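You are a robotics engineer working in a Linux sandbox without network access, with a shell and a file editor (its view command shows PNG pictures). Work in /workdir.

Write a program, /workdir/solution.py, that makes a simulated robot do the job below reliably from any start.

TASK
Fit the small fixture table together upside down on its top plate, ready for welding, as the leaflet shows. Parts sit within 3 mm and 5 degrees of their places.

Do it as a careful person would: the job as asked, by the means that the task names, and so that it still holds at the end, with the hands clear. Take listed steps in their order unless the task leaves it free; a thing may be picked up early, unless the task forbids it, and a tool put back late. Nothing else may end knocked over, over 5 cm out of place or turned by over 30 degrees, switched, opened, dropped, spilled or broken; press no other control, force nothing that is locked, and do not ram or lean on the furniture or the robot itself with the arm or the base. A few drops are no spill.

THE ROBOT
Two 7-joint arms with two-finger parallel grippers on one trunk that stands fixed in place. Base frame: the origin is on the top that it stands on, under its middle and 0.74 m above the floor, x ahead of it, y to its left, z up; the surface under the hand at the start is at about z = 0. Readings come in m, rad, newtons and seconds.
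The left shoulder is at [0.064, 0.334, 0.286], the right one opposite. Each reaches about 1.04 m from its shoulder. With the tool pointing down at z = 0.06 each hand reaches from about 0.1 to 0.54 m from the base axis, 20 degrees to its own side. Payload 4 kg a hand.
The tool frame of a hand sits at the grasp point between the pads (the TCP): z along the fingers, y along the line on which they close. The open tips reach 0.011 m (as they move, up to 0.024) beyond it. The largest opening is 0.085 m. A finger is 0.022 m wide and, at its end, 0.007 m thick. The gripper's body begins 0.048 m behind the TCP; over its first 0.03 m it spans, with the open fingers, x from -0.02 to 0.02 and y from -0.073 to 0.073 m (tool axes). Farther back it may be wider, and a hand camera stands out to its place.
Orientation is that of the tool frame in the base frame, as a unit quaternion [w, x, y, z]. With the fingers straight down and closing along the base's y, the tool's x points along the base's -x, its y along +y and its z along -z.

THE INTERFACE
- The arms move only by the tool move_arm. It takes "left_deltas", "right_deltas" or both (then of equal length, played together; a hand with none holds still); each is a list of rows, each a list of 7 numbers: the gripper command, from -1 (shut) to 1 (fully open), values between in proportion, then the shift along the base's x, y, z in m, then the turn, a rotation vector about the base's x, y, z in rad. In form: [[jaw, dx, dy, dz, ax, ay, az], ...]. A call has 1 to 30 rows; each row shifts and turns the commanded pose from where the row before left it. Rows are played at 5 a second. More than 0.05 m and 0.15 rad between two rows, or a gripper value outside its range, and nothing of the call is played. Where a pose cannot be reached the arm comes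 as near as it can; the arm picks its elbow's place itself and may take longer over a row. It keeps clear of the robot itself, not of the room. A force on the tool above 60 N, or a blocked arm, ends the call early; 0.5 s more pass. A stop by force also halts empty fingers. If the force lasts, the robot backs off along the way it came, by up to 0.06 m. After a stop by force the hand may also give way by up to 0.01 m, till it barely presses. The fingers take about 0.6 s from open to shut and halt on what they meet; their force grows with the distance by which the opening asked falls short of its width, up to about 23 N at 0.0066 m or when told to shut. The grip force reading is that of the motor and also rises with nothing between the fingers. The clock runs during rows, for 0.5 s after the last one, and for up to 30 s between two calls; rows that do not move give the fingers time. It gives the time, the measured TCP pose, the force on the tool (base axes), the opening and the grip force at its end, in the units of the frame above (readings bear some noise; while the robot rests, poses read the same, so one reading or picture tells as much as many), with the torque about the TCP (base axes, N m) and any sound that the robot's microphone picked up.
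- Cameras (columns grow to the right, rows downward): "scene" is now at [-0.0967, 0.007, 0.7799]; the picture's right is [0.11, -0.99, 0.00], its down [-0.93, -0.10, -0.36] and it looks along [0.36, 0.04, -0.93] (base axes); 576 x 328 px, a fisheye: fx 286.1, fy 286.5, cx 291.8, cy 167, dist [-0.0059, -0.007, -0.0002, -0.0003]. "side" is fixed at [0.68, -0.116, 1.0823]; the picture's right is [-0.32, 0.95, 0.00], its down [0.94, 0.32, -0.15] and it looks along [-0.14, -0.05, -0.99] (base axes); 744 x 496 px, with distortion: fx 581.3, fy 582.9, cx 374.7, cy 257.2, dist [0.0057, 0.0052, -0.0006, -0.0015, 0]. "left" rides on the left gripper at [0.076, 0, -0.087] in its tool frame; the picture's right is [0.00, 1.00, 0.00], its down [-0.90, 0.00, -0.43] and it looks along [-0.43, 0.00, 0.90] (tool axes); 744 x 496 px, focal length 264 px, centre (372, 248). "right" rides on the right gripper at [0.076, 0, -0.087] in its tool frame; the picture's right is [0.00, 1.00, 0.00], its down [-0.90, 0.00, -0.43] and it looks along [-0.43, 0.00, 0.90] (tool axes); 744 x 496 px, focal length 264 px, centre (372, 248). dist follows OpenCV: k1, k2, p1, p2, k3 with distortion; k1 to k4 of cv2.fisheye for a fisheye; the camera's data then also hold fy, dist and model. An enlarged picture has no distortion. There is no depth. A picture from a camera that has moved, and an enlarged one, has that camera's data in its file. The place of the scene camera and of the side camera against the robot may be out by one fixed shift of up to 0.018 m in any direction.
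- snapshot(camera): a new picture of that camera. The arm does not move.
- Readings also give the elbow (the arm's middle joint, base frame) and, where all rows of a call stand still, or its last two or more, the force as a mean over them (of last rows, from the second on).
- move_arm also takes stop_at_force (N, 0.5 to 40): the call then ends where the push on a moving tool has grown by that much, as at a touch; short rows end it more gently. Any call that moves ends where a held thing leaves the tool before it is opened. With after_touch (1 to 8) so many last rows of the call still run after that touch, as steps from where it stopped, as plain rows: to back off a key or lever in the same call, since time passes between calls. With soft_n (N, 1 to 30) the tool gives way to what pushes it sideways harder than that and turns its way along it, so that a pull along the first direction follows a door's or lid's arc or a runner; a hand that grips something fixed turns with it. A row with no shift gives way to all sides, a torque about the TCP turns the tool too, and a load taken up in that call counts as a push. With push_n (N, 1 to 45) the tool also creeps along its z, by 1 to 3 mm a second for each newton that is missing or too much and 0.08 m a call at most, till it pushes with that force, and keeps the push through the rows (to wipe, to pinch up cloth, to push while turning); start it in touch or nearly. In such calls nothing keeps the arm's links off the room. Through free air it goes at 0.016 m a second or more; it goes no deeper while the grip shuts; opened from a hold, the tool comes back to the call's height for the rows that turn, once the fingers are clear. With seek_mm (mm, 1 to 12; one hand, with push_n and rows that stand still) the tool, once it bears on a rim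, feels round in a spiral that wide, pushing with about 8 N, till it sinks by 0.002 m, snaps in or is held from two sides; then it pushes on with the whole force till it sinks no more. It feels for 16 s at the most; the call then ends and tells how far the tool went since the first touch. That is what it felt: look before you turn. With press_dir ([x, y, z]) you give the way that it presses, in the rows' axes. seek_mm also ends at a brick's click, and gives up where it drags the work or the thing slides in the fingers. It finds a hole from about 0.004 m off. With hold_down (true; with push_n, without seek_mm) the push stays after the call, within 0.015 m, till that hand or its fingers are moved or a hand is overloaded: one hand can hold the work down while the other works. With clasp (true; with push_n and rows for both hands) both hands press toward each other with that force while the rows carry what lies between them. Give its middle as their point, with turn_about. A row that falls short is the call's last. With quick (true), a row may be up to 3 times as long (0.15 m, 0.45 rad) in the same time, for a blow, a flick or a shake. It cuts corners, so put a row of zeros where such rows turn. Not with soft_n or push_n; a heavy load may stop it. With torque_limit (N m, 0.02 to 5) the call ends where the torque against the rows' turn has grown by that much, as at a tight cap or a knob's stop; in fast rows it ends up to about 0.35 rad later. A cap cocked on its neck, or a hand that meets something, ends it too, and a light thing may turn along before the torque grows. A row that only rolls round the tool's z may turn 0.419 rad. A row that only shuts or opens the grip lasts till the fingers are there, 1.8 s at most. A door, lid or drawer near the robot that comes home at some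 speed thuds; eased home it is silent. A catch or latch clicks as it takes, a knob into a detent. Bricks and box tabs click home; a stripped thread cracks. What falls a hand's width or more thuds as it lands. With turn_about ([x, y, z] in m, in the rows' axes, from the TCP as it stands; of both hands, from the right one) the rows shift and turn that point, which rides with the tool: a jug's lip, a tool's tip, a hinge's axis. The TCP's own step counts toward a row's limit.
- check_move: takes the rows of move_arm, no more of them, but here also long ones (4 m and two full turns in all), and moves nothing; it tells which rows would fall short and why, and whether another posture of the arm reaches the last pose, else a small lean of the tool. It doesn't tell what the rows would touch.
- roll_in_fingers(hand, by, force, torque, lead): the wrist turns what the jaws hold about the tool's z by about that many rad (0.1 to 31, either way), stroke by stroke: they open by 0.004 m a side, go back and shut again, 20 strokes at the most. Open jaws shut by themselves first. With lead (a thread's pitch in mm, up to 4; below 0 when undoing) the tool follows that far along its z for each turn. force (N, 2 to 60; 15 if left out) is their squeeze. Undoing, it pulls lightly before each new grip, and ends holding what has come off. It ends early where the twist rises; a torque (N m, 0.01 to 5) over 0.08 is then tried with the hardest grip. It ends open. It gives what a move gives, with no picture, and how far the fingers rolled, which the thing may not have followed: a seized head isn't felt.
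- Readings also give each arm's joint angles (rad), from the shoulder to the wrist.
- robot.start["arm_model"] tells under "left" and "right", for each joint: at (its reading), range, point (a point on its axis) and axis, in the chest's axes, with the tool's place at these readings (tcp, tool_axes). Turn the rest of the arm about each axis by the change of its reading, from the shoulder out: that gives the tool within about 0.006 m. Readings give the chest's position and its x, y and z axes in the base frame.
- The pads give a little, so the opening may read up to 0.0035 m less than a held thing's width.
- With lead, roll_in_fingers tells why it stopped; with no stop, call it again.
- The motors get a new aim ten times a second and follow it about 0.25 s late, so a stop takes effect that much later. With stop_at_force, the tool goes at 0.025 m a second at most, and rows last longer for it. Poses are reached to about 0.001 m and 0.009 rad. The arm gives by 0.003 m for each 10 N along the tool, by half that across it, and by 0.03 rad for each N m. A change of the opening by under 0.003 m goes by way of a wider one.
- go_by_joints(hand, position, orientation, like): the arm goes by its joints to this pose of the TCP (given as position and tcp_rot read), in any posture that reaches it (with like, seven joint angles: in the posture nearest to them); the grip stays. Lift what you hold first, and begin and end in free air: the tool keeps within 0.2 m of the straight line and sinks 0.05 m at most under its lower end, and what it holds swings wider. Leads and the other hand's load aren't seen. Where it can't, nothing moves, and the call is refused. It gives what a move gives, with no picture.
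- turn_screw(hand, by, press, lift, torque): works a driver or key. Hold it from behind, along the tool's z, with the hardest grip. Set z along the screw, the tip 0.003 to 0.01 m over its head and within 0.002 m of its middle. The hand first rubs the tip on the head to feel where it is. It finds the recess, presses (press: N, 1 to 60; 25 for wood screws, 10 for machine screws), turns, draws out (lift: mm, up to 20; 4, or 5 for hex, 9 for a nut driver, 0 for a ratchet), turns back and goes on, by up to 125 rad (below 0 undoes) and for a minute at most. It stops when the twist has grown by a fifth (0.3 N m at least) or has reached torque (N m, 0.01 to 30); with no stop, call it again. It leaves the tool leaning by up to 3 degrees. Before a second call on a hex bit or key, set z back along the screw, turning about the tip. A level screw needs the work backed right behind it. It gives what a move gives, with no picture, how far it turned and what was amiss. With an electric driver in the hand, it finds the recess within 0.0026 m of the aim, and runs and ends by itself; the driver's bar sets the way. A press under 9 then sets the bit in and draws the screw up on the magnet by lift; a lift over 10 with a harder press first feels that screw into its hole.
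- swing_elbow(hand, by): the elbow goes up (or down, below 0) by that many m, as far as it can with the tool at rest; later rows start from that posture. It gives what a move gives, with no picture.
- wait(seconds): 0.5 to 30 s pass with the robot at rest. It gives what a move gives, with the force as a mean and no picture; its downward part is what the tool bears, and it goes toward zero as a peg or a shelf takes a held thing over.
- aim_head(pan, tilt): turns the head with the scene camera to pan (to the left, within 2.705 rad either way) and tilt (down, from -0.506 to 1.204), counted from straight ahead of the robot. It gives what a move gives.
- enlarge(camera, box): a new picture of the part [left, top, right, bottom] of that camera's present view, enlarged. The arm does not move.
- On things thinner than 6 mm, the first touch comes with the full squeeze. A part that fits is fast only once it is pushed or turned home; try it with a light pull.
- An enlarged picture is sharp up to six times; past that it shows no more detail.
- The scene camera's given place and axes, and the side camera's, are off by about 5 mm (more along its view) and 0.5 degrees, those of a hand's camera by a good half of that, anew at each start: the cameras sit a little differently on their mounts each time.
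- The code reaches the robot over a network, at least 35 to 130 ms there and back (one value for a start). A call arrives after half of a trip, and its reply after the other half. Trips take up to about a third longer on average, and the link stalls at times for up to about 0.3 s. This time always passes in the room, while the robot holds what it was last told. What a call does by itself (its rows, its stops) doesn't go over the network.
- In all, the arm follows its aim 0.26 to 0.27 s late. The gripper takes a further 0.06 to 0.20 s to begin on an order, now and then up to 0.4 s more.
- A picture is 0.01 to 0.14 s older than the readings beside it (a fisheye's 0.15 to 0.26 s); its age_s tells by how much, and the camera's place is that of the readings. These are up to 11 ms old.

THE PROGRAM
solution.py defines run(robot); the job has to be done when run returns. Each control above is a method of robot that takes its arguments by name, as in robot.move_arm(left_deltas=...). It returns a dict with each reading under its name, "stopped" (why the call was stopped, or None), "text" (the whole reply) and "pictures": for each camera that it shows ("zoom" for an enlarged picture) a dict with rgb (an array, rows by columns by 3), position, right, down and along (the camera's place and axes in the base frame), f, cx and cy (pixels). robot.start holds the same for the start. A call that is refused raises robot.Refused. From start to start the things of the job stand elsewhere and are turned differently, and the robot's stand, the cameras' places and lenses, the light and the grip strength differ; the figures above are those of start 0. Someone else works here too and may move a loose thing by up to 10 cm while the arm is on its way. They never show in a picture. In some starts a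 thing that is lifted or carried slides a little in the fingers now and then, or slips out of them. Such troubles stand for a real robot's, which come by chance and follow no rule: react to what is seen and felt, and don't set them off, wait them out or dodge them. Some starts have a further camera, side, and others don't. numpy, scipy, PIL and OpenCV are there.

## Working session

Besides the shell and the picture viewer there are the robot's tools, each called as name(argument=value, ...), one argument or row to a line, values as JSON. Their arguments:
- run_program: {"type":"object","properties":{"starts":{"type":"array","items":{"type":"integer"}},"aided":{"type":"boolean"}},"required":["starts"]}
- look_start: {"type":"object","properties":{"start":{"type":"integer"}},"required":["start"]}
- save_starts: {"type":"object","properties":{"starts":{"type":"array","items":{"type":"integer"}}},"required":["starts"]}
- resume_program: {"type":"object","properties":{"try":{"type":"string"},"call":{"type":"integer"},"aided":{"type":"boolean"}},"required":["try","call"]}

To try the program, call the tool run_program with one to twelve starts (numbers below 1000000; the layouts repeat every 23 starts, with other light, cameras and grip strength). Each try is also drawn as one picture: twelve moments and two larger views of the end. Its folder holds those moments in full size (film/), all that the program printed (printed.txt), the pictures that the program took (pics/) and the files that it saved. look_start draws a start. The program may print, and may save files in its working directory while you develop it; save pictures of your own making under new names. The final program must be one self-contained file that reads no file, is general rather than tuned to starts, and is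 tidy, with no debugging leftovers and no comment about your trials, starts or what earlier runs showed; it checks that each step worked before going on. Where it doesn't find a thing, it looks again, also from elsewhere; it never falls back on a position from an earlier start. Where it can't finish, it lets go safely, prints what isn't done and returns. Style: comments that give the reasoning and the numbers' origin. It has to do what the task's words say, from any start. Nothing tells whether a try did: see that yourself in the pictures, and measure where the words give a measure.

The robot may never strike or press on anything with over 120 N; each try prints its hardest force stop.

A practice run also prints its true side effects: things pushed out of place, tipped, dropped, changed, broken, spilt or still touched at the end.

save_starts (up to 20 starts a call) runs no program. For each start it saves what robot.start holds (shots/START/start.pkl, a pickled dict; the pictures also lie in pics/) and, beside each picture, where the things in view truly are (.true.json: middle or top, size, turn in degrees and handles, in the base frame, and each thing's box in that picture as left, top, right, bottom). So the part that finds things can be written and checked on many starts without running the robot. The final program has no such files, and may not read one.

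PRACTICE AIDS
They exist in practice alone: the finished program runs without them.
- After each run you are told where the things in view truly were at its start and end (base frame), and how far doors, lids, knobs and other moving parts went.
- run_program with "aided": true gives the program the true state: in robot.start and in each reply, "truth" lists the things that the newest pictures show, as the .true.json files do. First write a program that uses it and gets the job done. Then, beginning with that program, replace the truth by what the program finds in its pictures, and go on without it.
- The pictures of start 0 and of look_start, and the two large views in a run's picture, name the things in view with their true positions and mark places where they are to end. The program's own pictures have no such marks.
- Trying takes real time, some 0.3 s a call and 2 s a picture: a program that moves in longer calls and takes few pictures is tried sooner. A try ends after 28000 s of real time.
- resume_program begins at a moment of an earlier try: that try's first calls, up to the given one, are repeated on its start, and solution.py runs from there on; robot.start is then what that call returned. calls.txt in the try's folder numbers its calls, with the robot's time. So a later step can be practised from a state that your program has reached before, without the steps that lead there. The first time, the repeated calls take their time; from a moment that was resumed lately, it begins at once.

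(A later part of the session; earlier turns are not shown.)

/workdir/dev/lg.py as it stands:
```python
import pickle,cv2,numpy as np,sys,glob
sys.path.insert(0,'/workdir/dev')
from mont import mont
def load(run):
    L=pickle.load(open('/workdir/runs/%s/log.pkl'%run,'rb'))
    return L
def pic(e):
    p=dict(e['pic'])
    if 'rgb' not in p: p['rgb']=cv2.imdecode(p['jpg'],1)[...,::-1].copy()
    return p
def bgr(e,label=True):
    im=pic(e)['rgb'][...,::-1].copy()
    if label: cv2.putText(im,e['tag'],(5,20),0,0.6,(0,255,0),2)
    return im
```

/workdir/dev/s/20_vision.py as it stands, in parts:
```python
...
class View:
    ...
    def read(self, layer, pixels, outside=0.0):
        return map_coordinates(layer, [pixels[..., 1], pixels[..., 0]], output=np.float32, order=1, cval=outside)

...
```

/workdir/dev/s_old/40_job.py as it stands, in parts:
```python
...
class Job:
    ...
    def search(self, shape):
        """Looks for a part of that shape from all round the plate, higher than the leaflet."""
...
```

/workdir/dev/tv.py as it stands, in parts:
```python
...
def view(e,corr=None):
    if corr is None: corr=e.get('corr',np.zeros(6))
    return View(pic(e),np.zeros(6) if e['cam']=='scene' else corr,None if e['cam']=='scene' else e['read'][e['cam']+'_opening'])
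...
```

View /tmp/o.png

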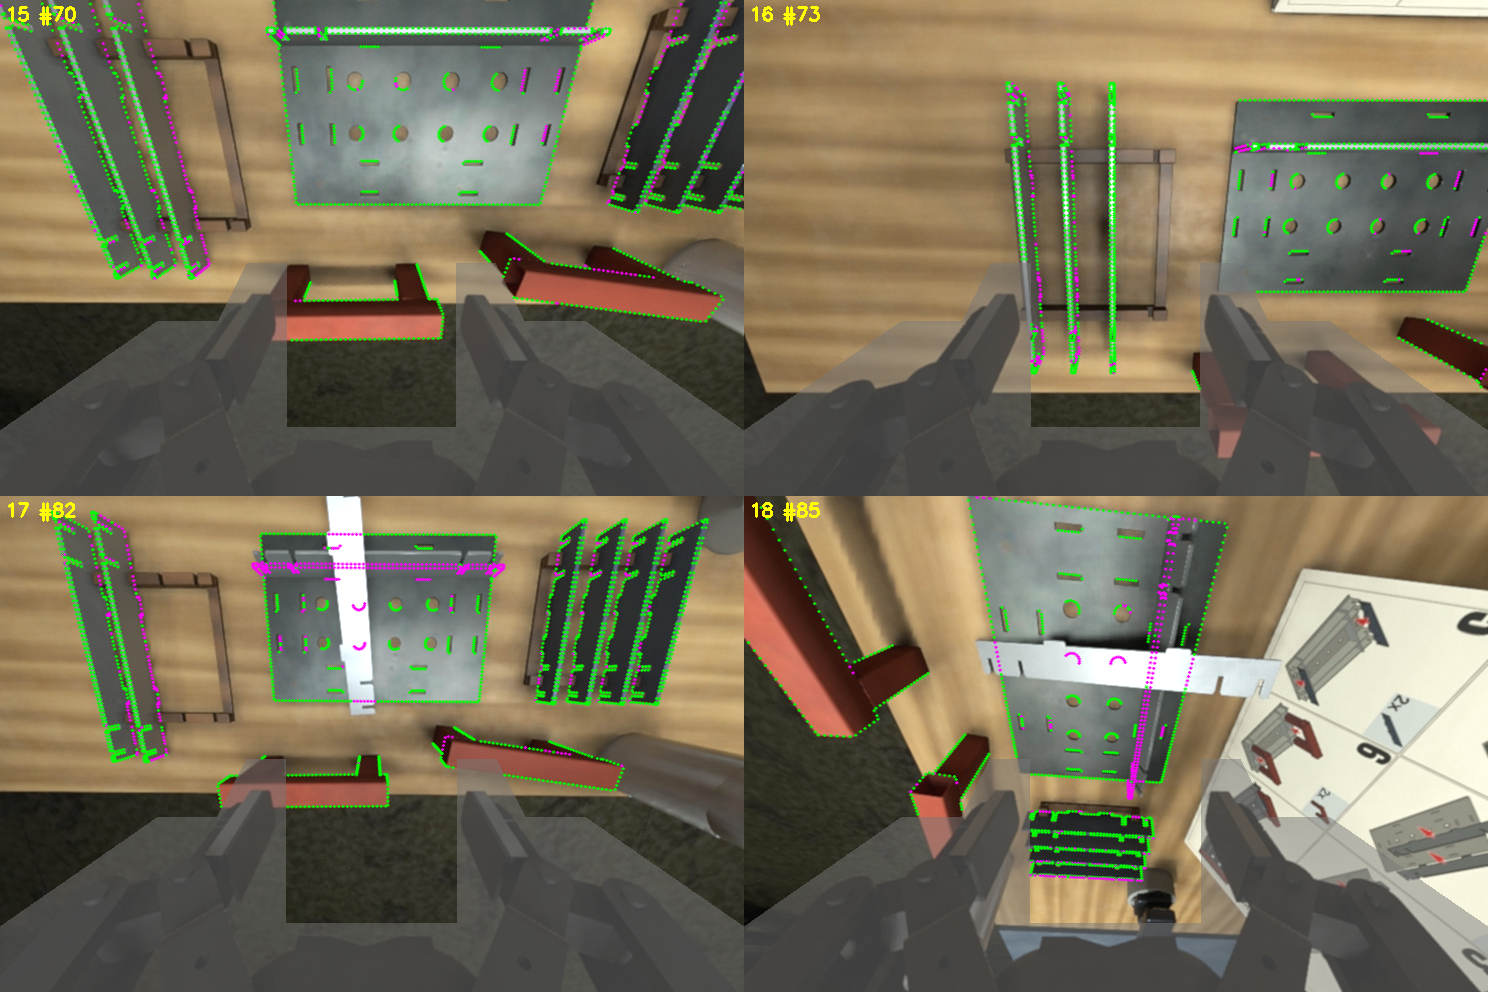

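```bash
cd /workdir && grep "< survey" runs/021_start23/trace.txt | cut -c1-300; awk '/#118 /,/#141 /' runs/021_start23/trace.txt | cut -c1-190 | head -40; echo; tail -22 runs/021_start23/trace.txt | cut -c1-220; echo; tail -12 runs/021_start16/trace.txt | cut -c1-200;  echo; tail -12 runs/021_start18/trace.txt | cut -c1-200
```

```text
  49.7 c10 #26  < survey ['le', 'le', 'lo', 'lo', 'lo', 'lo', 'sh', 'sh', 'sh', 'sh'] ['leaflet@(-0.2954 0.3187 0.0000 y45.3 t0)vs truth [1032.8   32.1 -133. ] yaw -77.7 tilt 0.0/0'] [ 0.6 -2.7 -1.7 -6.3  3.7 -1.2]
 192.8 c17 #118    < pick True vs truth [-1.5  0.1  0. ] yaw 0.0 tilt 0.2/0
 192.8 c17 #118    > seat (0.0000 0.0920 0.0185 y180.0 t0) True
 192.8 c17 #118      HOOK long  4/16
 196.9 c17 #119      ! travel Dropped() 
 196.9 c17 #119     ! seat Dropped() 
 196.9 c17 #119    ! advance Dropped() [([0.656, -0.417, 0.02], -149.0, 90), ([0.479, -0.157, 0.021], 135.0, 0), ([0.374, -0.262, 0.021], 135.0, 0), ([0.454, -0.182, 0.021], 135.0, 0)]
 198.1 c17 #120   > find_lost [0.358 -0.292 0.174]
 204.2 c17 #122       elbow 0.06987699313224449 [-0.0279, -0.3832, 0.6953] [ 0.2 -0.7  0.6] 
 205.2 c17 #124     picture 21
 205.2 c17 #124    < track_plate True 0.94 0.92 0.96 plate@(0.4157 -0.2219 0.0024 y135.0 t0) vs truth [-0.4 -2.  -0.6] yaw -0.0 tilt 0.0/0
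 205.2 c17 #124    > add_fallen long rib . [0.358 -0.292 0.000]
 205.2 c18 #124     < rough_poses x3 
 205.2 c18 #124     > both_sides (0.3382 -0.4253 0.0250 y126.0 t0) 0.15
 208.7 c18 #127       picture 22
 211.3 c18 #128        MOVED leaflet [0.294, -0.53, 0.133] [0.228, -0.569, 0.133] 123.0 128.0
 212.3 c18 #130       picture 23
 212.3 c27 #130     < lie_of 0.32 long rib@(0.3332 -0.4302 0.0351 y126.7 t109) vs truth [-90.1 147.8  14.1] yaw -8.3 tilt 109.1/0 cpu 8.7
 212.3 c27 #130     > both_sides (0.4110 -0.5412 0.0250 y118.5 t0) 0.15
 226.2 c27 #132         elbow 0.050416818907987854 [0.2327, -0.3537, 0.665] [-1.6 -1.  -0.1] 
 227.2 c27 #134       picture 24
 230.0 c27 #135        MOVED leaflet [0.228, -0.569, 0.133] [0.22, -0.577, 0.133] 128.0 126.0
 231.1 c27 #137       picture 25
 231.1 c36 #137     < lie_of 0.17 long rib@(0.3847 -0.5546 0.0728 y118.4 t34) vs truth [-214.4  199.3   51.8] yaw -16.6 tilt 34.1/0 cpu 9.0
 231.1 c36 #137     > both_sides (0.1412 -0.3713 0.0250 y28.5 t0) 0.15
 244.4 c36 #140       picture 26
 244.4 c36 #140      < look NO VIEW [0.141 -0.371 0.025] -1.07 2.07 0.50 0.27
 244.4 c41 #140     < lie_of 0.30 long rib@(0.1531 -0.3864 0.0484 y37.2 t94) vs truth [ 68.2 244.2  27.4] yaw 82.2 tilt 94.1/0 cpu 5.6
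 244.4 c41 #140    < add_fallen False cpu 24.1
 244.4 c41 #140    > check_parts x1
 244.4 c42 #140    > add_fallen long rib . [0.358 -0.292 0.000]
 244.4 c42 #140     < rough_poses x3 
 244.4 c42 #140     > both_sides (0.3382 -0.4253 0.0250 y126.0 t0) 0.15
 254.9 c42 #143       picture 27
 258.4 c42 #146       picture 28
 258.4 c51 #146     < lie_of 0.24 long rib@(0.3281 -0.4255 0.0441 y125.7 t101) vs truth [-83.1 148.1  23.1] yaw -9.3 tilt 101.3/0 cpu 8.8
 258.4 c51 #146     > both_sides (0.4110 -0.5412 0.0250 y118.5 t0) 0.15
 271.3 c51 #149       picture 29
 274.3 c51 #152       picture 30
 274.3 c62 #152     < lie_of 0.16 long rib@(0.3834 -0.5544 0.0829 y117.9 t36) vs truth [-213.4  200.1   61.9] yaw -17.1 tilt 35.6/0 cpu 11.2
 274.3 c62 #152     > both_sides (0.1412 -0.3713 0.0250 y28.5 t0) 0.15

 807.5 c150 #456    > pick leg frame@(0.2612 0.1058 0.0273 y105.7 t83) [side cost 0.60 tool-tilt 7 roll 82]
 819.0 c150 #459       move ['stop_at_force'] pos-aim [ 1.8 -4.8 -0.8] z 40.6 F [-0.6  0.4 -0.5] o 51.3  
 821.3 c150 #461    < pick True vs truth [-0.6 -0.4  0.2] yaw -0.4 tilt 83.1/83
 821.3 c150 #461    > set_down (0.2609 0.1061 0.0575 y135.0 t0) 0.05
 821.3 c172 #461      < route legs 5 height 0.378 cpu 21.8
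 866.3 c172 #465       move ['stop_at_force'] pos-aim [0.9 4.8 4.2] z 100.2 F [ 0.2 -0.1 -3.2] o 30.0 stopped in row 8 (right hand): the force 
 866.3 c172 #465     > let_go 0.05
 868.7 c172 #467    < next_plan PLAN leg frame@(0.2609 0.1061 0.0575 y135.0 t0) [top cost 0.00 tool-tilt 0 roll 0] goal (0.3314 -0.1378 0.0627 y45.0 t0) cpu 0.0
 868.7 c172 #467   > advance PLAN leg frame@(0.2609 0.1061 0.0575 y135.0 t0) [top cost 0.00 tool-tilt 0 roll 0] goal (0.3314 -0.1378 0.0627 y45.0 t0) 9
 868.7 c172 #467    > inspect PLAN leg frame@(0.2609 0.1061 0.0575 y135.0 t0) [top cost 0.00 tool-tilt 0 roll 0] goal (0.3314 -0.1378 0.0627 y45.0 t0)
 871.0 c173 #468         move [] pos-aim [ -0.3  58.2 -78.2] z 198.4 F [0.6 0.6 0.2] o 85.0  ['right hand out of reach, approached as far as the arm can: row 4 (row 4: joint 4 at its en']
 871.8 c173 #469         move [] pos-aim [  -1.3   58.1 -119.4] z 157.2 F [ 0.1  0.6 -0.5] o 85.0  
 872.8 c173 #470         move [] pos-aim [   0.9    0.1 -141.6] z 188.4 F [-1.6 -0.1 -0.5] o 85.0  ['right hand out of reach, approached as far as the arm can: row 2 (row 2: joint 4 at its en']
 875.7 c173 #471         by joints [ 1.   0.4  0.   1.3 -0.2  1.4  1.4] stopped (right hand): the arm was blocked; the commanded pose is now the measured one
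 875.7 c173 #471       < route None cpu 0.1
 875.7 c173 #471       ! travel GiveUp('there is no clear way for the hand') 
 875.7 c173 #471      ! look GiveUp('there is no clear way for the hand') 
 875.7 c173 #471     ! inspect GiveUp('there is no clear way for the hand') 
 875.7 c173 #471    ! advance GiveUp('there is no clear way for the hand') []
 875.7 c173 #471   ! assemble GiveUp('there is no clear way for the hand') 
 875.7 c173 #471  > withdraw
 876.5 c173 #472  END

 466.6 c115 #252       picture 66
 466.6 c118 #252     < lie_of 0.38 long rib@(0.4500 0.2192 0.0055 y0.0 t96) vs truth [ -0.   21.2 -14.5] yaw 0.0 tilt 96.0/23 cpu 3.3
 466.6 c118 #252     > both_sides (-0.0854 -0.0073 0.0250 y27.0 t0) 0.15
 466.6 c118 #252        < route None cpu 0.4
 466.6 c118 #252        ! travel GiveUp('there is no clear way for the hand') 
 466.6 c118 #252       ! look GiveUp('there is no clear way for the hand') 
 466.6 c118 #252      ! both_sides GiveUp('there is no clear way for the hand') 
 466.6 c118 #252     ! add_fallen GiveUp('there is no clear way for the hand') 
 466.6 c118 #252    ! find_lost GiveUp('there is no clear way for the hand') 
 466.6 c118 #252   ! assemble GiveUp('there is no clear way for the hand') 
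 466.6 c118 #252  > withdraw
 472.9 c118 #253  END

1484.0 c368 #842          < route None cpu 0.3
1484.0 c368 #842          ! travel GiveUp('there is no clear way for the hand') 
1484.0 c368 #842         ! look GiveUp('there is no clear way for the hand') 
1484.0 c368 #842        ! both_sides GiveUp('there is no clear way for the hand') 
1484.0 c368 #842       ! add_fallen GiveUp('there is no clear way for the hand') 
1484.0 c368 #842      ! find_lost GiveUp('there is no clear way for the hand') 
1484.0 c368 #842     ! inspect GiveUp('there is no clear way for the hand') 
1484.0 c368 #842    ! advance GiveUp('there is no clear way for the hand') []
1484.0 c368 #842   ! assemble GiveUp('there is no clear way for the hand') 
1484.0 c368 #842  > withdraw
1490.5 c368 #843     move [] pos-aim [-8.7  0.4  0.8] z 290.8 F [-0.4  0.4 -0.6] o 85.1  
1490.5 c368 #843  END
```

View /workdir/runs/021_start23/film.png

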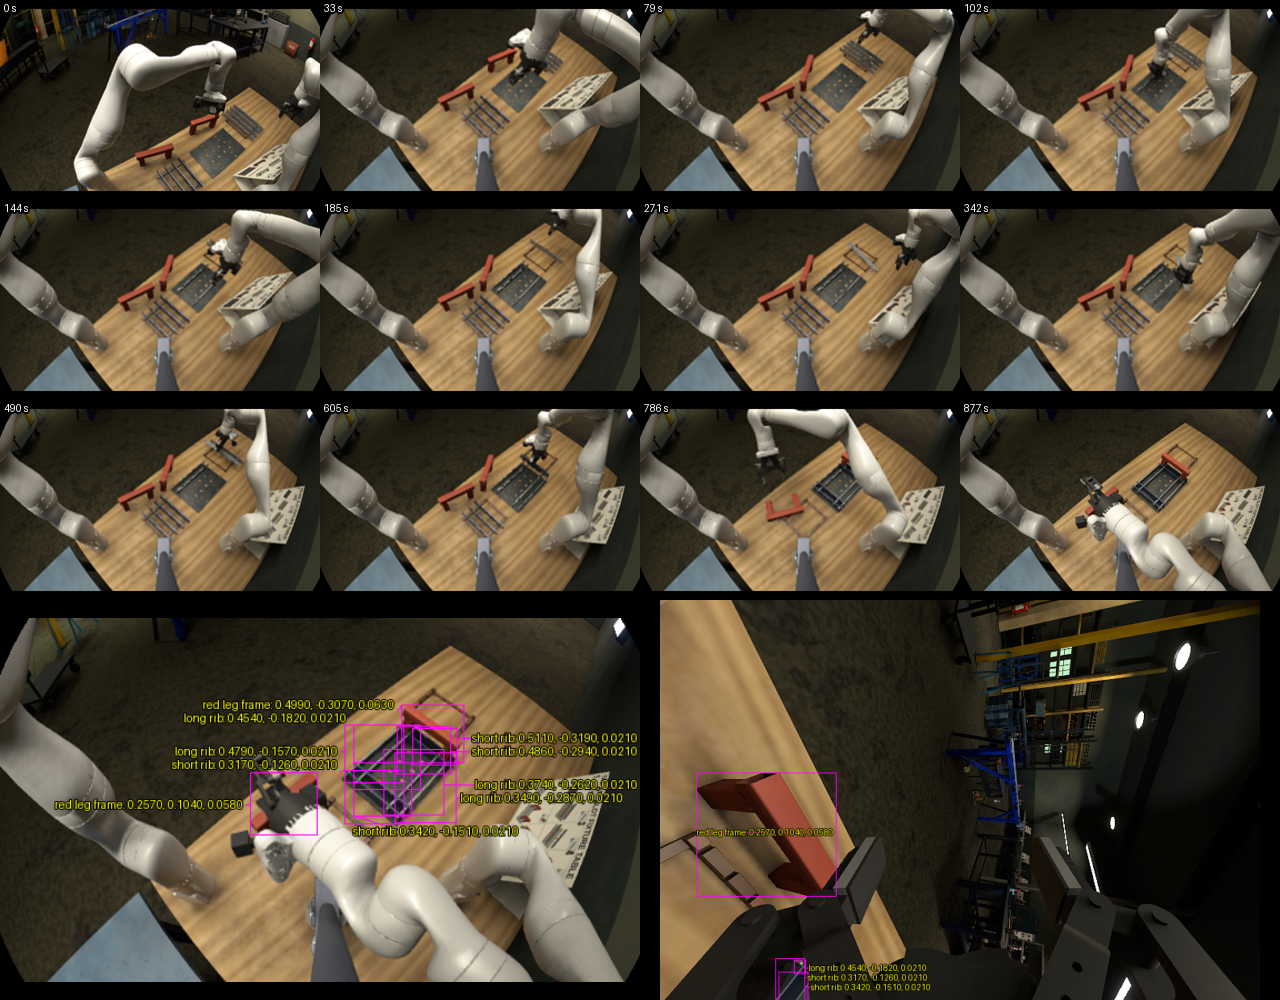

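```bash
cd /workdir && for d in runs/02[01]_* runs/019* runs/017_start7; do echo -n "$(basename $d) "; grep "< survey" $d/trace.txt | sed 's/.*\] \[\(.leaflet.*\|\)\] \[.*/\1/' | cut -c1-130; done; awk '/#365 /,/#382 /' runs/021_start13/trace.txt | cut -c1-200 | head -20; grep -v "route\|picture\|both_sides" runs/021_start10/trace.txt | awk '/#439 /,/#497 /' | cut -c1-250
```

```text
020_start0 'leaflet@(0.2991 -0.5159 0.0000 y122.6 t0)vs truth [   9.  -12. -133.] yaw -0.4 tilt 0.0/0'
020_start1 'leaflet@(0.5393 -0.1409 0.0000 y-176.4 t0)vs truth [  -3.2    2.1 -133. ] yaw -0.4 tilt 0.0/0'
020_start10 'leaflet@(0.3588 -0.1759 0.0000 y169.4 t0)vs truth [  -2.1    1.5 -133. ] yaw 0.4 tilt 0.0/0'
020_start11 'leaflet@(0.6932 -0.1519 0.0000 y169.0 t0)vs truth [-126.4   23.2 -133. ] yaw -17.0 tilt 0.0/0'
020_start12 'leaflet@(0.5736 -0.1530 0.0000 y162.6 t0)vs truth [ -16.3    3.4 -133. ] yaw -0.4 tilt 0.0/0'
020_start2 'leaflet@(0.3807 -0.1393 0.0000 y169.9 t0)vs truth [  -0.3    3.3 -133. ] yaw -0.1 tilt 0.0/0'
020_start5 'leaflet@(0.5303 -0.1172 0.0000 y-172.7 t0)vs truth [  -4.1    1.7 -133. ] yaw 0.3 tilt 0.0/0'
020_start6 'leaflet@(0.4938 -0.1555 0.0000 y-171.7 t0)vs truth [  -1.6    1.8 -133. ] yaw -0.7 tilt 0.0/0'
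020_start8 'leaflet@(0.3679 -0.1446 0.0000 y168.7 t0)vs truth [  -1.2    1.4 -133. ] yaw 0.7 tilt 0.0/0'
020_start9 'leaflet@(0.5485 -0.1588 0.0000 y-173.8 t0)vs truth [  -2.4    1.  -133. ] yaw 0.2 tilt 0.0/0'
021_start10 'leaflet@(0.3573 -0.1754 0.0000 y169.3 t0)vs truth [  -0.5    1.3 -133. ] yaw 0.3 tilt 0.0/0'
021_start13 'leaflet@(0.5304 -0.1700 0.0000 y160.3 t0)vs truth [  -6.8    2.8 -133. ] yaw 0.3 tilt 0.0/0'
021_start14 'leaflet@(0.5886 -0.1101 0.0000 y-174.1 t0)vs truth [ -11.2   -3.3 -133. ] yaw -2.1 tilt 0.0/0'
021_start15 'leaflet@(0.4152 -0.1887 0.0000 y173.7 t0)vs truth [  -3.1   -0.6 -133. ] yaw -0.3 tilt 0.0/0'
021_start16 'leaflet@(0.3938 -0.1536 0.0000 y-179.2 t0)vs truth [  -1.7    1.6 -133. ] yaw -0.2 tilt 0.0/0'
021_start17 'leaflet@(0.4019 -0.1584 0.0000 y-159.7 t0)vs truth [  -0.7    0.7 -133. ] yaw -0.7 tilt 0.0/0'
021_start18 'leaflet@(0.5183 -0.1903 0.0000 y177.3 t0)vs truth [  -4.4    2.1 -133. ] yaw -0.7 tilt 0.0/0'
021_start19 'leaflet@(0.3646 -0.1398 0.0000 y179.0 t0)vs truth [  -1.6    1.8 -133. ] yaw 0.0 tilt 0.0/0'
021_start20 'leaflet@(0.3493 -0.1716 0.0000 y172.9 t0)vs truth [  -0.7    3.6 -133. ] yaw -0.1 tilt 0.0/0'
021_start21 'leaflet@(0.3689 -0.0964 0.0000 y176.9 t0)vs truth [  -1.     2.3 -133. ] yaw -0.1 tilt 0.0/0'
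021_start23 'leaflet@(-0.2954 0.3187 0.0000 y45.3 t0)vs truth [1032.8   32.1 -133. ] yaw -77.7 tilt 0.0/0'
021_start9 'leaflet@(0.5480 -0.1599 0.0000 y-173.9 t0)vs truth [  -1.8    2.1 -133. ] yaw 0.1 tilt 0.0/0'
019_start0 'leaflet@(0.2995 -0.5168 0.0000 y122.6 t0)vs truth [   8.1  -11.8 -133. ] yaw -0.4 tilt 0.0/0'
019_start22 'leaflet@(0.3477 -0.1559 0.0000 y-171.2 t0)vs truth [   0.3   -0.2 -133. ] yaw -0.2 tilt 0.0/0'
017_start7 'leaflet@(0.2907 0.5146 0.0000 y31.4 t0)vs truth [  -2.7  -11.7 -133. ] yaw 0.4 tilt 0.0/0'
 630.0 c70 #365      picture 66
 630.0 c71 #365    < track_plate True 0.77 0.71 0.87 plate@(0.4507 0.1353 0.0026 y0.1 t0) vs truth [-0.7 -0.3 -0.4] yaw 0.1 tilt 0.0/0
 630.0 c71 #365    > check_parts x2
 630.0 c72 #365    < next_plan None cpu 0.1
 630.0 c72 #365    > find_lost [0.457 0.148 0.059]
 633.8 c72 #368      picture 67
 633.8 c72 #368     < track_plate True 0.63 0.73 0.50 plate@(0.4509 0.1351 0.0026 y0.1 t0) vs truth [-0.9 -0.1 -0.4] yaw 0.1 tilt 0.0/0
 633.8 c72 #368     > add_fallen leg frame . [0.457 0.148 0.000]
 633.8 c73 #368      < rough_poses x6 
 633.8 c73 #368      > both_sides (0.4665 0.1058 0.0250 y171.0 t0) 0.15
 637.8 c73 #371        picture 68
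 641.7 c73 #373          elbow 0.03031695045138111 [0.2655, 0.4061, 0.6444] [-0.   0.1 -0.7] 
 642.8 c73 #375        picture 69
 642.8 c79 #375      < lie_of 0.94 leg frame@(0.4569 0.1479 0.0586 y178.5 t113) vs truth [ 0.9 -0.1  0.6] yaw -0.5 tilt 113.4/113 cpu 5.4
 642.8 c79 #375      < note leg frame@(0.4569 0.1479 0.0586 y178.5 t113) loose
 642.8 c79 #375     < add_fallen True cpu 6.9
 642.8 c79 #375     > check_parts x1
 642.8 c79 #375      < doubted True long rib@(0.4508 0.1916 0.0211 y0.1 t0) 0.95 1.00 0.85 (0.4496 0.1934 0.0252 y-0.1 t4) vs truth [ 0.8 -0.4  0.1] yaw 0.1 tilt 0.0/2
 642.8 c79 #375      > both_sides (0.4508 0.1916 0.0211 y0.1 t0) 0.15
 651.4 c79 #378        picture 70
 719.1 c80 #439     < lie_of 0.95 leg frame@(0.6205 0.2359 0.0253 y134.0 t81) vs truth [-0.4 -0.3  0.3] yaw 0.0 tilt 80.6/80 cpu 5.4
 719.1 c80 #439     < note leg frame@(0.6205 0.2359 0.0253 y134.0 t81) loose
 719.1 c80 #439    < add_fallen True cpu 6.2
 719.1 c80 #439    > check_parts x1
 719.1 c80 #439    < next_plan PLAN leg frame@(0.6205 0.2359 0.0253 y134.0 t81) [side cost 1.60 tool-tilt 11 roll -81] goal (0.6205 0.3109 0.0575 y-0.0 t0) cpu 0.1
 719.1 c80 #439   > advance PLAN leg frame@(0.6205 0.2359 0.0253 y134.0 t81) [side cost 1.60 tool-tilt 11 roll -81] goal (0.6205 0.3109 0.0575 y-0.0 t0) 8
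 719.1 c80 #439    > inspect PLAN leg frame@(0.6205 0.2359 0.0253 y134.0 t81) [side cost 1.60 tool-tilt 11 roll -81] goal (0.6205 0.3109 0.0575 y-0.0 t0)
 732.1 c80 #444         elbow 0.02989545472537966 [0.2106, 0.1662, 0.6428] [-0.9  0.8 -1. ] 
 733.1 c81 #446     < measure 0.96 leg frame@(0.6205 0.2357 0.0253 y134.0 t80) vs truth [-0.5 -0.2  0.3] yaw 0.0 tilt 80.3/80 0.96 0.96 0.96
 733.1 c81 #446    < inspect True 
 733.1 c81 #446    > pick leg frame@(0.6205 0.2357 0.0253 y134.0 t80) [side cost 1.60 tool-tilt 12 roll -80]
 739.3 c81 #448       move ['stop_at_force'] pos-aim [-1.1  1.2 -0.1] z 41.8 F [-0.7  0.3  0.2] o 51.1  
 742.3 c81 #450    < pick True vs truth [-1.1 -0.6  0.4] yaw -0.1 tilt 80.3/80
 742.3 c81 #450    > set_down (0.6205 0.3109 0.0575 y-0.0 t0) 0.05
 750.0 c81 #452       move ['stop_at_force'] pos-aim [1.  2.1 4.5] z 100.5 F [ 0.5  0.2 -3.6] o 30.0 stopped in row 8 (left hand): the force  
 750.0 c81 #452     > let_go 0.05
 752.4 c81 #454    < next_plan PLAN leg frame@(0.6205 0.3109 0.0575 y-0.0 t0) [top cost 0.00 tool-tilt 0 roll 0] goal (0.5693 0.1345 0.0624 y-90.0 t0) cpu 0.0
 752.4 c81 #454   > advance PLAN leg frame@(0.6205 0.3109 0.0575 y-0.0 t0) [top cost 0.00 tool-tilt 0 roll 0] goal (0.5693 0.1345 0.0624 y-90.0 t0) 8
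 752.4 c81 #454    > inspect PLAN leg frame@(0.6205 0.3109 0.0575 y-0.0 t0) [top cost 0.00 tool-tilt 0 roll 0] goal (0.5693 0.1345 0.0624 y-90.0 t0)
 758.0 c81 #456        elbow 0.05126456734072593 [0.2642, 0.2725, 0.6542] [ 0.3  0.9 -0.4] 
 759.0 c82 #458     < measure 1.00 leg frame@(0.6224 0.3109 0.0578 y-0.5 t0) vs truth [-0.4  0.1 -0.2] yaw -0.5 tilt 0.0/0 1.00 1.00 1.00
 759.0 c82 #458    < inspect True 
 759.0 c82 #458    > pick leg frame@(0.6224 0.3109 0.0578 y-0.5 t0) [top cost 0.00 tool-tilt 0 roll -0]
 762.9 c82 #460       move ['stop_at_force'] pos-aim [-0.1 -0.4 -0.3] z 103.0 F [-0.4 -0.2 -0.3] o 51.4  
 765.8 c82 #462    < pick True vs truth [-0.4 -0.3 -0.2] yaw -0.5 tilt 0.1/0
 765.8 c82 #462    > seat (-0.1193 0.0000 0.0600 y90.0 t0) True
 768.1 c82 #463        move [] pos-aim [-138.2   41.8  -17. ] z 171.7 F [ 0.6 -0.3  0.4] o 0.0 stopped in row 8 (left hand): the held t ['stopped in row 8 (left hand): the held thing left the tool; the commanded pose is now the ']
 768.1 c82 #463      ! travel Dropped() 
 768.1 c82 #463     ! seat Dropped() 
 768.1 c82 #463    ! advance Dropped() [([0.625, 0.31, 0.058], 180.0, 0), ([0.284, 0.344, 0.058], -178.0, 0)]
 769.3 c82 #464   > find_lost [0.612 0.273 0.232]
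 773.2 c82 #466       elbow 0.02520211655713331 [0.3222, 0.2867, 0.6096] [ 0.3  0.1 -0.8] 
 774.3 c82 #468    < track_plate True 0.99 0.97 1.00 plate@(0.4498 0.1340 0.0024 y180.0 t0) vs truth [ 0.2  1.  -0.6] yaw -0.0 tilt 0.0/0
 774.3 c82 #468    > add_fallen leg frame . [0.612 0.273 0.000]
 774.3 c83 #468     < rough_poses x6 
 779.1 c83 #470         elbow 0.04212746035273665 [0.3454, 0.261, 0.5871] [ 0.4 -0.2 -1.1] 
 782.8 c83 #473          move [] pos-aim [15.5 -0.   5. ] z 182.3 F [ 0.4  0.3 -0.3] o 85.0  ['left hand out of reach, approached as far as the arm can: row 6 (row 6: joint 1 at its end']
 784.0 c83 #474          move [] pos-aim [   1.    -2.4 -111. ] z 219.0 F [-0.5  0.   0.3] o 85.0  ['left hand out of reach, approached as far as the arm can: row 3 (row 3: joint 1, 6 at its ']
 796.8 c83 #475          by joints [-0.4  0.8  0.   0.7 -0.5  1.8  1.8] 
 799.3 c91 #478     < lie_of 1.00 leg frame@(0.6254 0.3093 0.0576 y-0.4 t0) vs truth [-0.4  0.7 -0.4] yaw -0.4 tilt 0.1/0 cpu 8.2
 799.3 c91 #478     < note leg frame@(0.6254 0.3093 0.0576 y-0.4 t0) loose
 799.3 c91 #478    < add_fallen True cpu 9.5
 799.3 c91 #478    > check_parts x1
 799.3 c92 #478    < next_plan PLAN leg frame@(0.6254 0.3093 0.0576 y-0.4 t0) [top cost 0.00 tool-tilt 0 roll 0] goal (0.5690 0.1340 0.0624 y-90.0 t0) cpu 0.0
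 799.3 c92 #478   > advance PLAN leg frame@(0.6254 0.3093 0.0576 y-0.4 t0) [top cost 0.00 tool-tilt 0 roll 0] goal (0.5690 0.1340 0.0624 y-90.0 t0) 8
 799.3 c92 #478    > inspect PLAN leg frame@(0.6254 0.3093 0.0576 y-0.4 t0) [top cost 0.00 tool-tilt 0 roll 0] goal (0.5690 0.1340 0.0624 y-90.0 t0)
 812.0 c92 #481     < measure 1.00 leg frame@(0.6257 0.3094 0.0578 y-0.4 t0) vs truth [-0.7  0.6 -0.2] yaw -0.4 tilt 0.0/0 1.00 1.00 1.00
 812.0 c92 #481    < inspect True 
 812.0 c92 #481    > pick leg frame@(0.6257 0.3094 0.0578 y-0.4 t0) [top cost 0.00 tool-tilt 0 roll 0]
 815.9 c92 #483       move ['stop_at_force'] pos-aim [ 0.1  0.5 -0.3] z 103.0 F [-0.5 -0.3 -0.6] o 51.5  
 818.8 c92 #485    < pick True vs truth [-0.8 -0.2  0.2] yaw -0.2 tilt 0.3/0
 818.8 c92 #485    > seat (-0.1192 -0.0000 0.0600 y90.0 t0) True
 821.3 c92 #486        move [] pos-aim [-137.    43.1  -14.6] z 174.2 F [ 1.4 -0.2  0.3] o 0.1 stopped in row 8 (left hand): the held t ['stopped in row 8 (left hand): the held thing left the tool; the commanded pose is now the ']
 821.3 c92 #486      ! travel Dropped() 
 821.3 c92 #486     ! seat Dropped() 
 821.3 c92 #486    ! advance Dropped() [([0.652, 0.321, 0.058], 172.0, 0), ([0.284, 0.344, 0.058], -178.0, 0)]
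 822.5 c92 #487   > find_lost [0.613 0.273 0.234]
 826.2 c93 #490    < track_plate True 0.99 0.97 1.00 plate@(0.4500 0.1343 0.0024 y180.0 t0) vs truth [ 0.   0.7 -0.6] yaw -0.0 tilt 0.0/0
 826.2 c93 #490    > add_fallen leg frame . [0.613 0.273 0.000]
 826.2 c94 #490     < rough_poses x6 
 837.7 c94 #495         elbow 0.049209911630671066 [0.3106, 0.1524, 0.5776] [-1.   2.   1.7] 
 838.8 c99 #497     < lie_of 0.98 leg frame@(0.6527 0.3207 0.0574 y171.8 t0) vs truth [-0.7  0.2 -0.6] yaw -0.2 tilt 0.1/0 cpu 5.3
```

```bash
cd /workdir && cat > /tmp/a.py <<'E'
exec(open('/workdir/dev/tv.py').read())
ims=[]
for run in ('020_start11','021_start23','021_start14'):
    L=load(run); h=[e for e in L if e['cam']=='scene'][-1]; v=view(h)
    pale=np.uint8((v.mask['steel']>0.5)&(v.rgb.min(2)>120))
    a=np.clip(v.rgb[...,::-1],0,255).astype('u1'); print(a.shape)
    w=[e for e in L if 'calibrate' in e['tag']]
    row=[cv2.resize(x,(330,330)) for x in (a,np.dstack([pale*255]*3))]+[cv2.resize(bgr(e,False),(495,330)) for e in (w[0],w[3] if len(w)>3 else w[-1])]
    ims.append(np.hstack(row))
cv2.imwrite('/tmp/o.png',np.vstack(ims))
E
python /tmp/a.py; python - <<'E'
import glob,re,ast
for f in sorted(glob.glob('/workdir/runs/02*/trace.txt')+glob.glob('/workdir/runs/018*/trace.txt')):
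    L=open(f).read().split('\n'); pick=None; t0=0; hook=False
    for i,l in enumerate(L):
        if '> pick' in l: pick=l.split('> pick')[1][:75]; hook=False
        if '< pick' in l: t0=float(l[:6])
        if 'HOOK' in l: hook=True
        if 'the held t' in l and not hook:
            nx=next((x for x in L[i:] if '< note' in x),'')
            print(f.split('/')[3],'%.1f'%(float(l[:6])-t0),re.search('row \d+',l).group(0),pick,'->',nx.split('note')[-1][:60].split('@')[-1])
E
```

```text
(576, 576, 3)
(576, 576, 3)
(576, 576, 3)
018_start1 3.5 row 12  long rib@(0.7742 0.1754 0.0234 y90.0 t4) [top cost 0.60 tool-tilt 3 roll 3 -> (0.7200 0.1551 0.0199 y97.2 t90) loose
018_start1 3.0 row 12  short rib@(0.0825 0.1354 0.0236 y90.0 t0) [top cost 0.40 tool-tilt 11 roll -> (0.2165 0.1342 0.0198 y89.5 t90) loose
018_start10 19.3 row 1  long rib@(0.6824 0.1744 0.0239 y90.0 t0) [top cost 0.00 tool-tilt 0 roll 0 -> (0.4469 0.2203 -0.0002 y0.1 t90) loose
018_start11 2.5 row 10  leg frame@(0.6414 0.1897 0.0579 y88.5 t0) [top cost 0.00 tool-tilt 0 roll  -> (0.6297 0.2106 0.0573 y98.5 t0) loose
018_start11 2.1 row 7  long rib@(0.8172 0.1749 0.0239 y90.1 t0) [top cost 2.10 tool-tilt 19 roll  -> (0.8059 0.1752 0.0199 y91.7 t89) loose
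018_start2 2.7 row 9  long rib@(0.6823 0.1743 0.0238 y90.1 t0) [top cost 0.00 tool-tilt 0 roll 0 -> (0.6418 0.1720 0.0049 y92.4 t99) loose
018_start2 3.1 row 10  long rib@(0.7275 0.1746 0.0238 y90.0 t0) [top cost 0.00 tool-tilt 0 roll 0 -> (0.7362 0.1757 0.0338 y89.4 t13) loose
018_start5 2.2 row 7  long rib@(0.7272 0.1749 0.0235 y90.1 t0) [top cost 0.00 tool-tilt 0 roll 0 -> (0.7156 0.1757 0.0200 y90.1 t90) loose
018_start5 41.4 row 1  long rib@(0.7154 0.1757 0.0198 y90.1 t89) [top cost 6.00 tool-tilt 55 roll -> 
018_start9 3.2 row 12  long rib@(0.6824 0.1751 0.0234 y90.0 t0) [top cost 0.00 tool-tilt 0 roll 0 -> (0.5020 0.1334 0.0068 y90.5 t90) loose
020_start0 7.6 row 3  long rib@(0.6690 -0.4233 0.0240 y45.0 t0) [top cost 0.00 tool-tilt 0 roll  -> (0.4931 -0.1429 0.0071 y134.8 t106) loose
020_start0 15.5 row 2  long rib@(0.6522 -0.4083 0.0204 y44.8 t90) [top cost 7.00 tool-tilt 50 rol -> (0.4778 -0.1769 0.0075 y135.0 t91) loose
020_start0 2.4 row 7  long rib@(0.7009 -0.4551 0.0242 y45.0 t0) [top cost 0.00 tool-tilt 0 roll  -> (0.7030 -0.4572 0.0242 y44.7 t9) loose
020_start0 2.0 row 7  short rib@(0.2160 -0.0273 0.0236 y45.0 t1) [top cost 0.00 tool-tilt 0 roll -> (0.2195 -0.0275 0.0296 y43.1 t4) loose
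020_start10 3.1 row 13  short rib@(0.1273 0.1345 0.0234 y90.0 t1) [top cost 0.40 tool-tilt 11 roll -> (0.2784 0.1300 0.0020 y90.2 t88) loose
020_start10 1.5 row 1  short rib@(0.2646 0.1326 0.0014 y-89.7 t90) [side cost 1.20 tool-tilt 0 ro -> (0.2633 0.1321 0.0006 y90.2 t86) loose
020_start11 3.7 row 15  long rib@(0.6823 0.1749 0.0234 y90.0 t0) [top cost 0.00 tool-tilt 0 roll 0 -> (0.4671 0.1421 0.0067 y90.7 t90) loose
020_start11 5.0 row 16  long rib@(0.7279 0.1732 0.0197 y-90.1 t90) [top cost 7.00 tool-tilt 50 rol -> (0.6388 0.1448 0.0017 y90.0 t90) loose
020_start2 2.5 row 7  long rib@(0.7277 0.1743 0.0235 y90.0 t0) [top cost 0.00 tool-tilt 0 roll 0 -> (0.7151 0.1758 0.0198 y91.2 t89) loose
020_start2 2.9 row 11  long rib@(0.8172 0.1743 0.0235 y90.0 t0) [top cost 2.20 tool-tilt 21 roll  -> (0.7610 0.1788 0.0197 y78.8 t89) loose
020_start2 3.0 row 12  short rib@(0.1725 0.1338 0.0233 y90.0 t0) [top cost 0.20 tool-tilt 6 roll  -> (0.3046 0.1341 0.0386 y89.0 t0) loose
020_start9 2.2 row 7  long rib@(0.6828 0.1750 0.0232 y90.1 t0) [top cost 0.00 tool-tilt 0 roll 0 -> (0.6831 0.1742 0.0236 y90.1 t0) loose
020_start9 3.4 row 12  long rib@(0.7280 0.1750 0.0232 y90.1 t0) [top cost 0.00 tool-tilt 0 roll 0 -> (0.6361 0.1600 0.0140 y110.8 t89) loose
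021_start10 2.6 row 9  short rib@(0.2718 0.1331 0.0020 y89.2 t90) [side cost 0.00 tool-tilt 0 rol -> (0.2791 0.1324 0.0020 y89.0 t90) loose
021_start10 2.0 row 7  short rib@(0.2698 0.1314 0.0020 y-91.3 t90) [side cost 0.00 tool-tilt 0 ro -> (0.2741 0.1315 0.0020 y89.5 t90) loose
021_start10 2.3 row 8  leg frame@(0.6224 0.3109 0.0578 y-0.5 t0) [top cost 0.00 tool-tilt 0 roll  -> (0.6254 0.3093 0.0576 y-0.4 t0) loose
021_start10 2.5 row 8  leg frame@(0.6257 0.3094 0.0578 y-0.4 t0) [top cost 0.00 tool-tilt 0 roll  -> (0.6527 0.3207 0.0574 y171.8 t0) loose
021_start17 3.0 row 11  leg frame@(0.3127 0.3175 0.0581 y1.9 t0) [top cost 0.00 tool-tilt 0 roll 0 -> (0.3160 0.2941 0.0580 y171.6 t0) loose
021_start18 2.1 row 8  long rib@(0.6821 0.1749 0.0239 y90.0 t0) [top cost 0.00 tool-tilt 0 roll 0 -> (0.6829 0.1743 0.0236 y89.8 t0) loose
021_start18 2.4 row 8  long rib@(0.8174 0.1748 0.0238 y90.0 t0) [top cost 2.20 tool-tilt 21 roll  -> (0.8082 0.1774 0.0200 y94.0 t90) loose
021_start9 5.1 row 18  long rib@(0.4503 0.1333 0.0070 y0.6 t90) [side cost 0.00 tool-tilt 0 roll  -> (0.7614 0.1775 0.0200 y96.8 t90) loose
021_start9 52.2 row 2  long rib@(0.7614 0.1776 0.0200 y96.8 t90) [top cost 7.00 tool-tilt 50 roll -> (0.4593 0.2330 0.0265 y0.2 t22) loose<stdin>:10: SyntaxWarning: invalid escape sequence '\d'
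```

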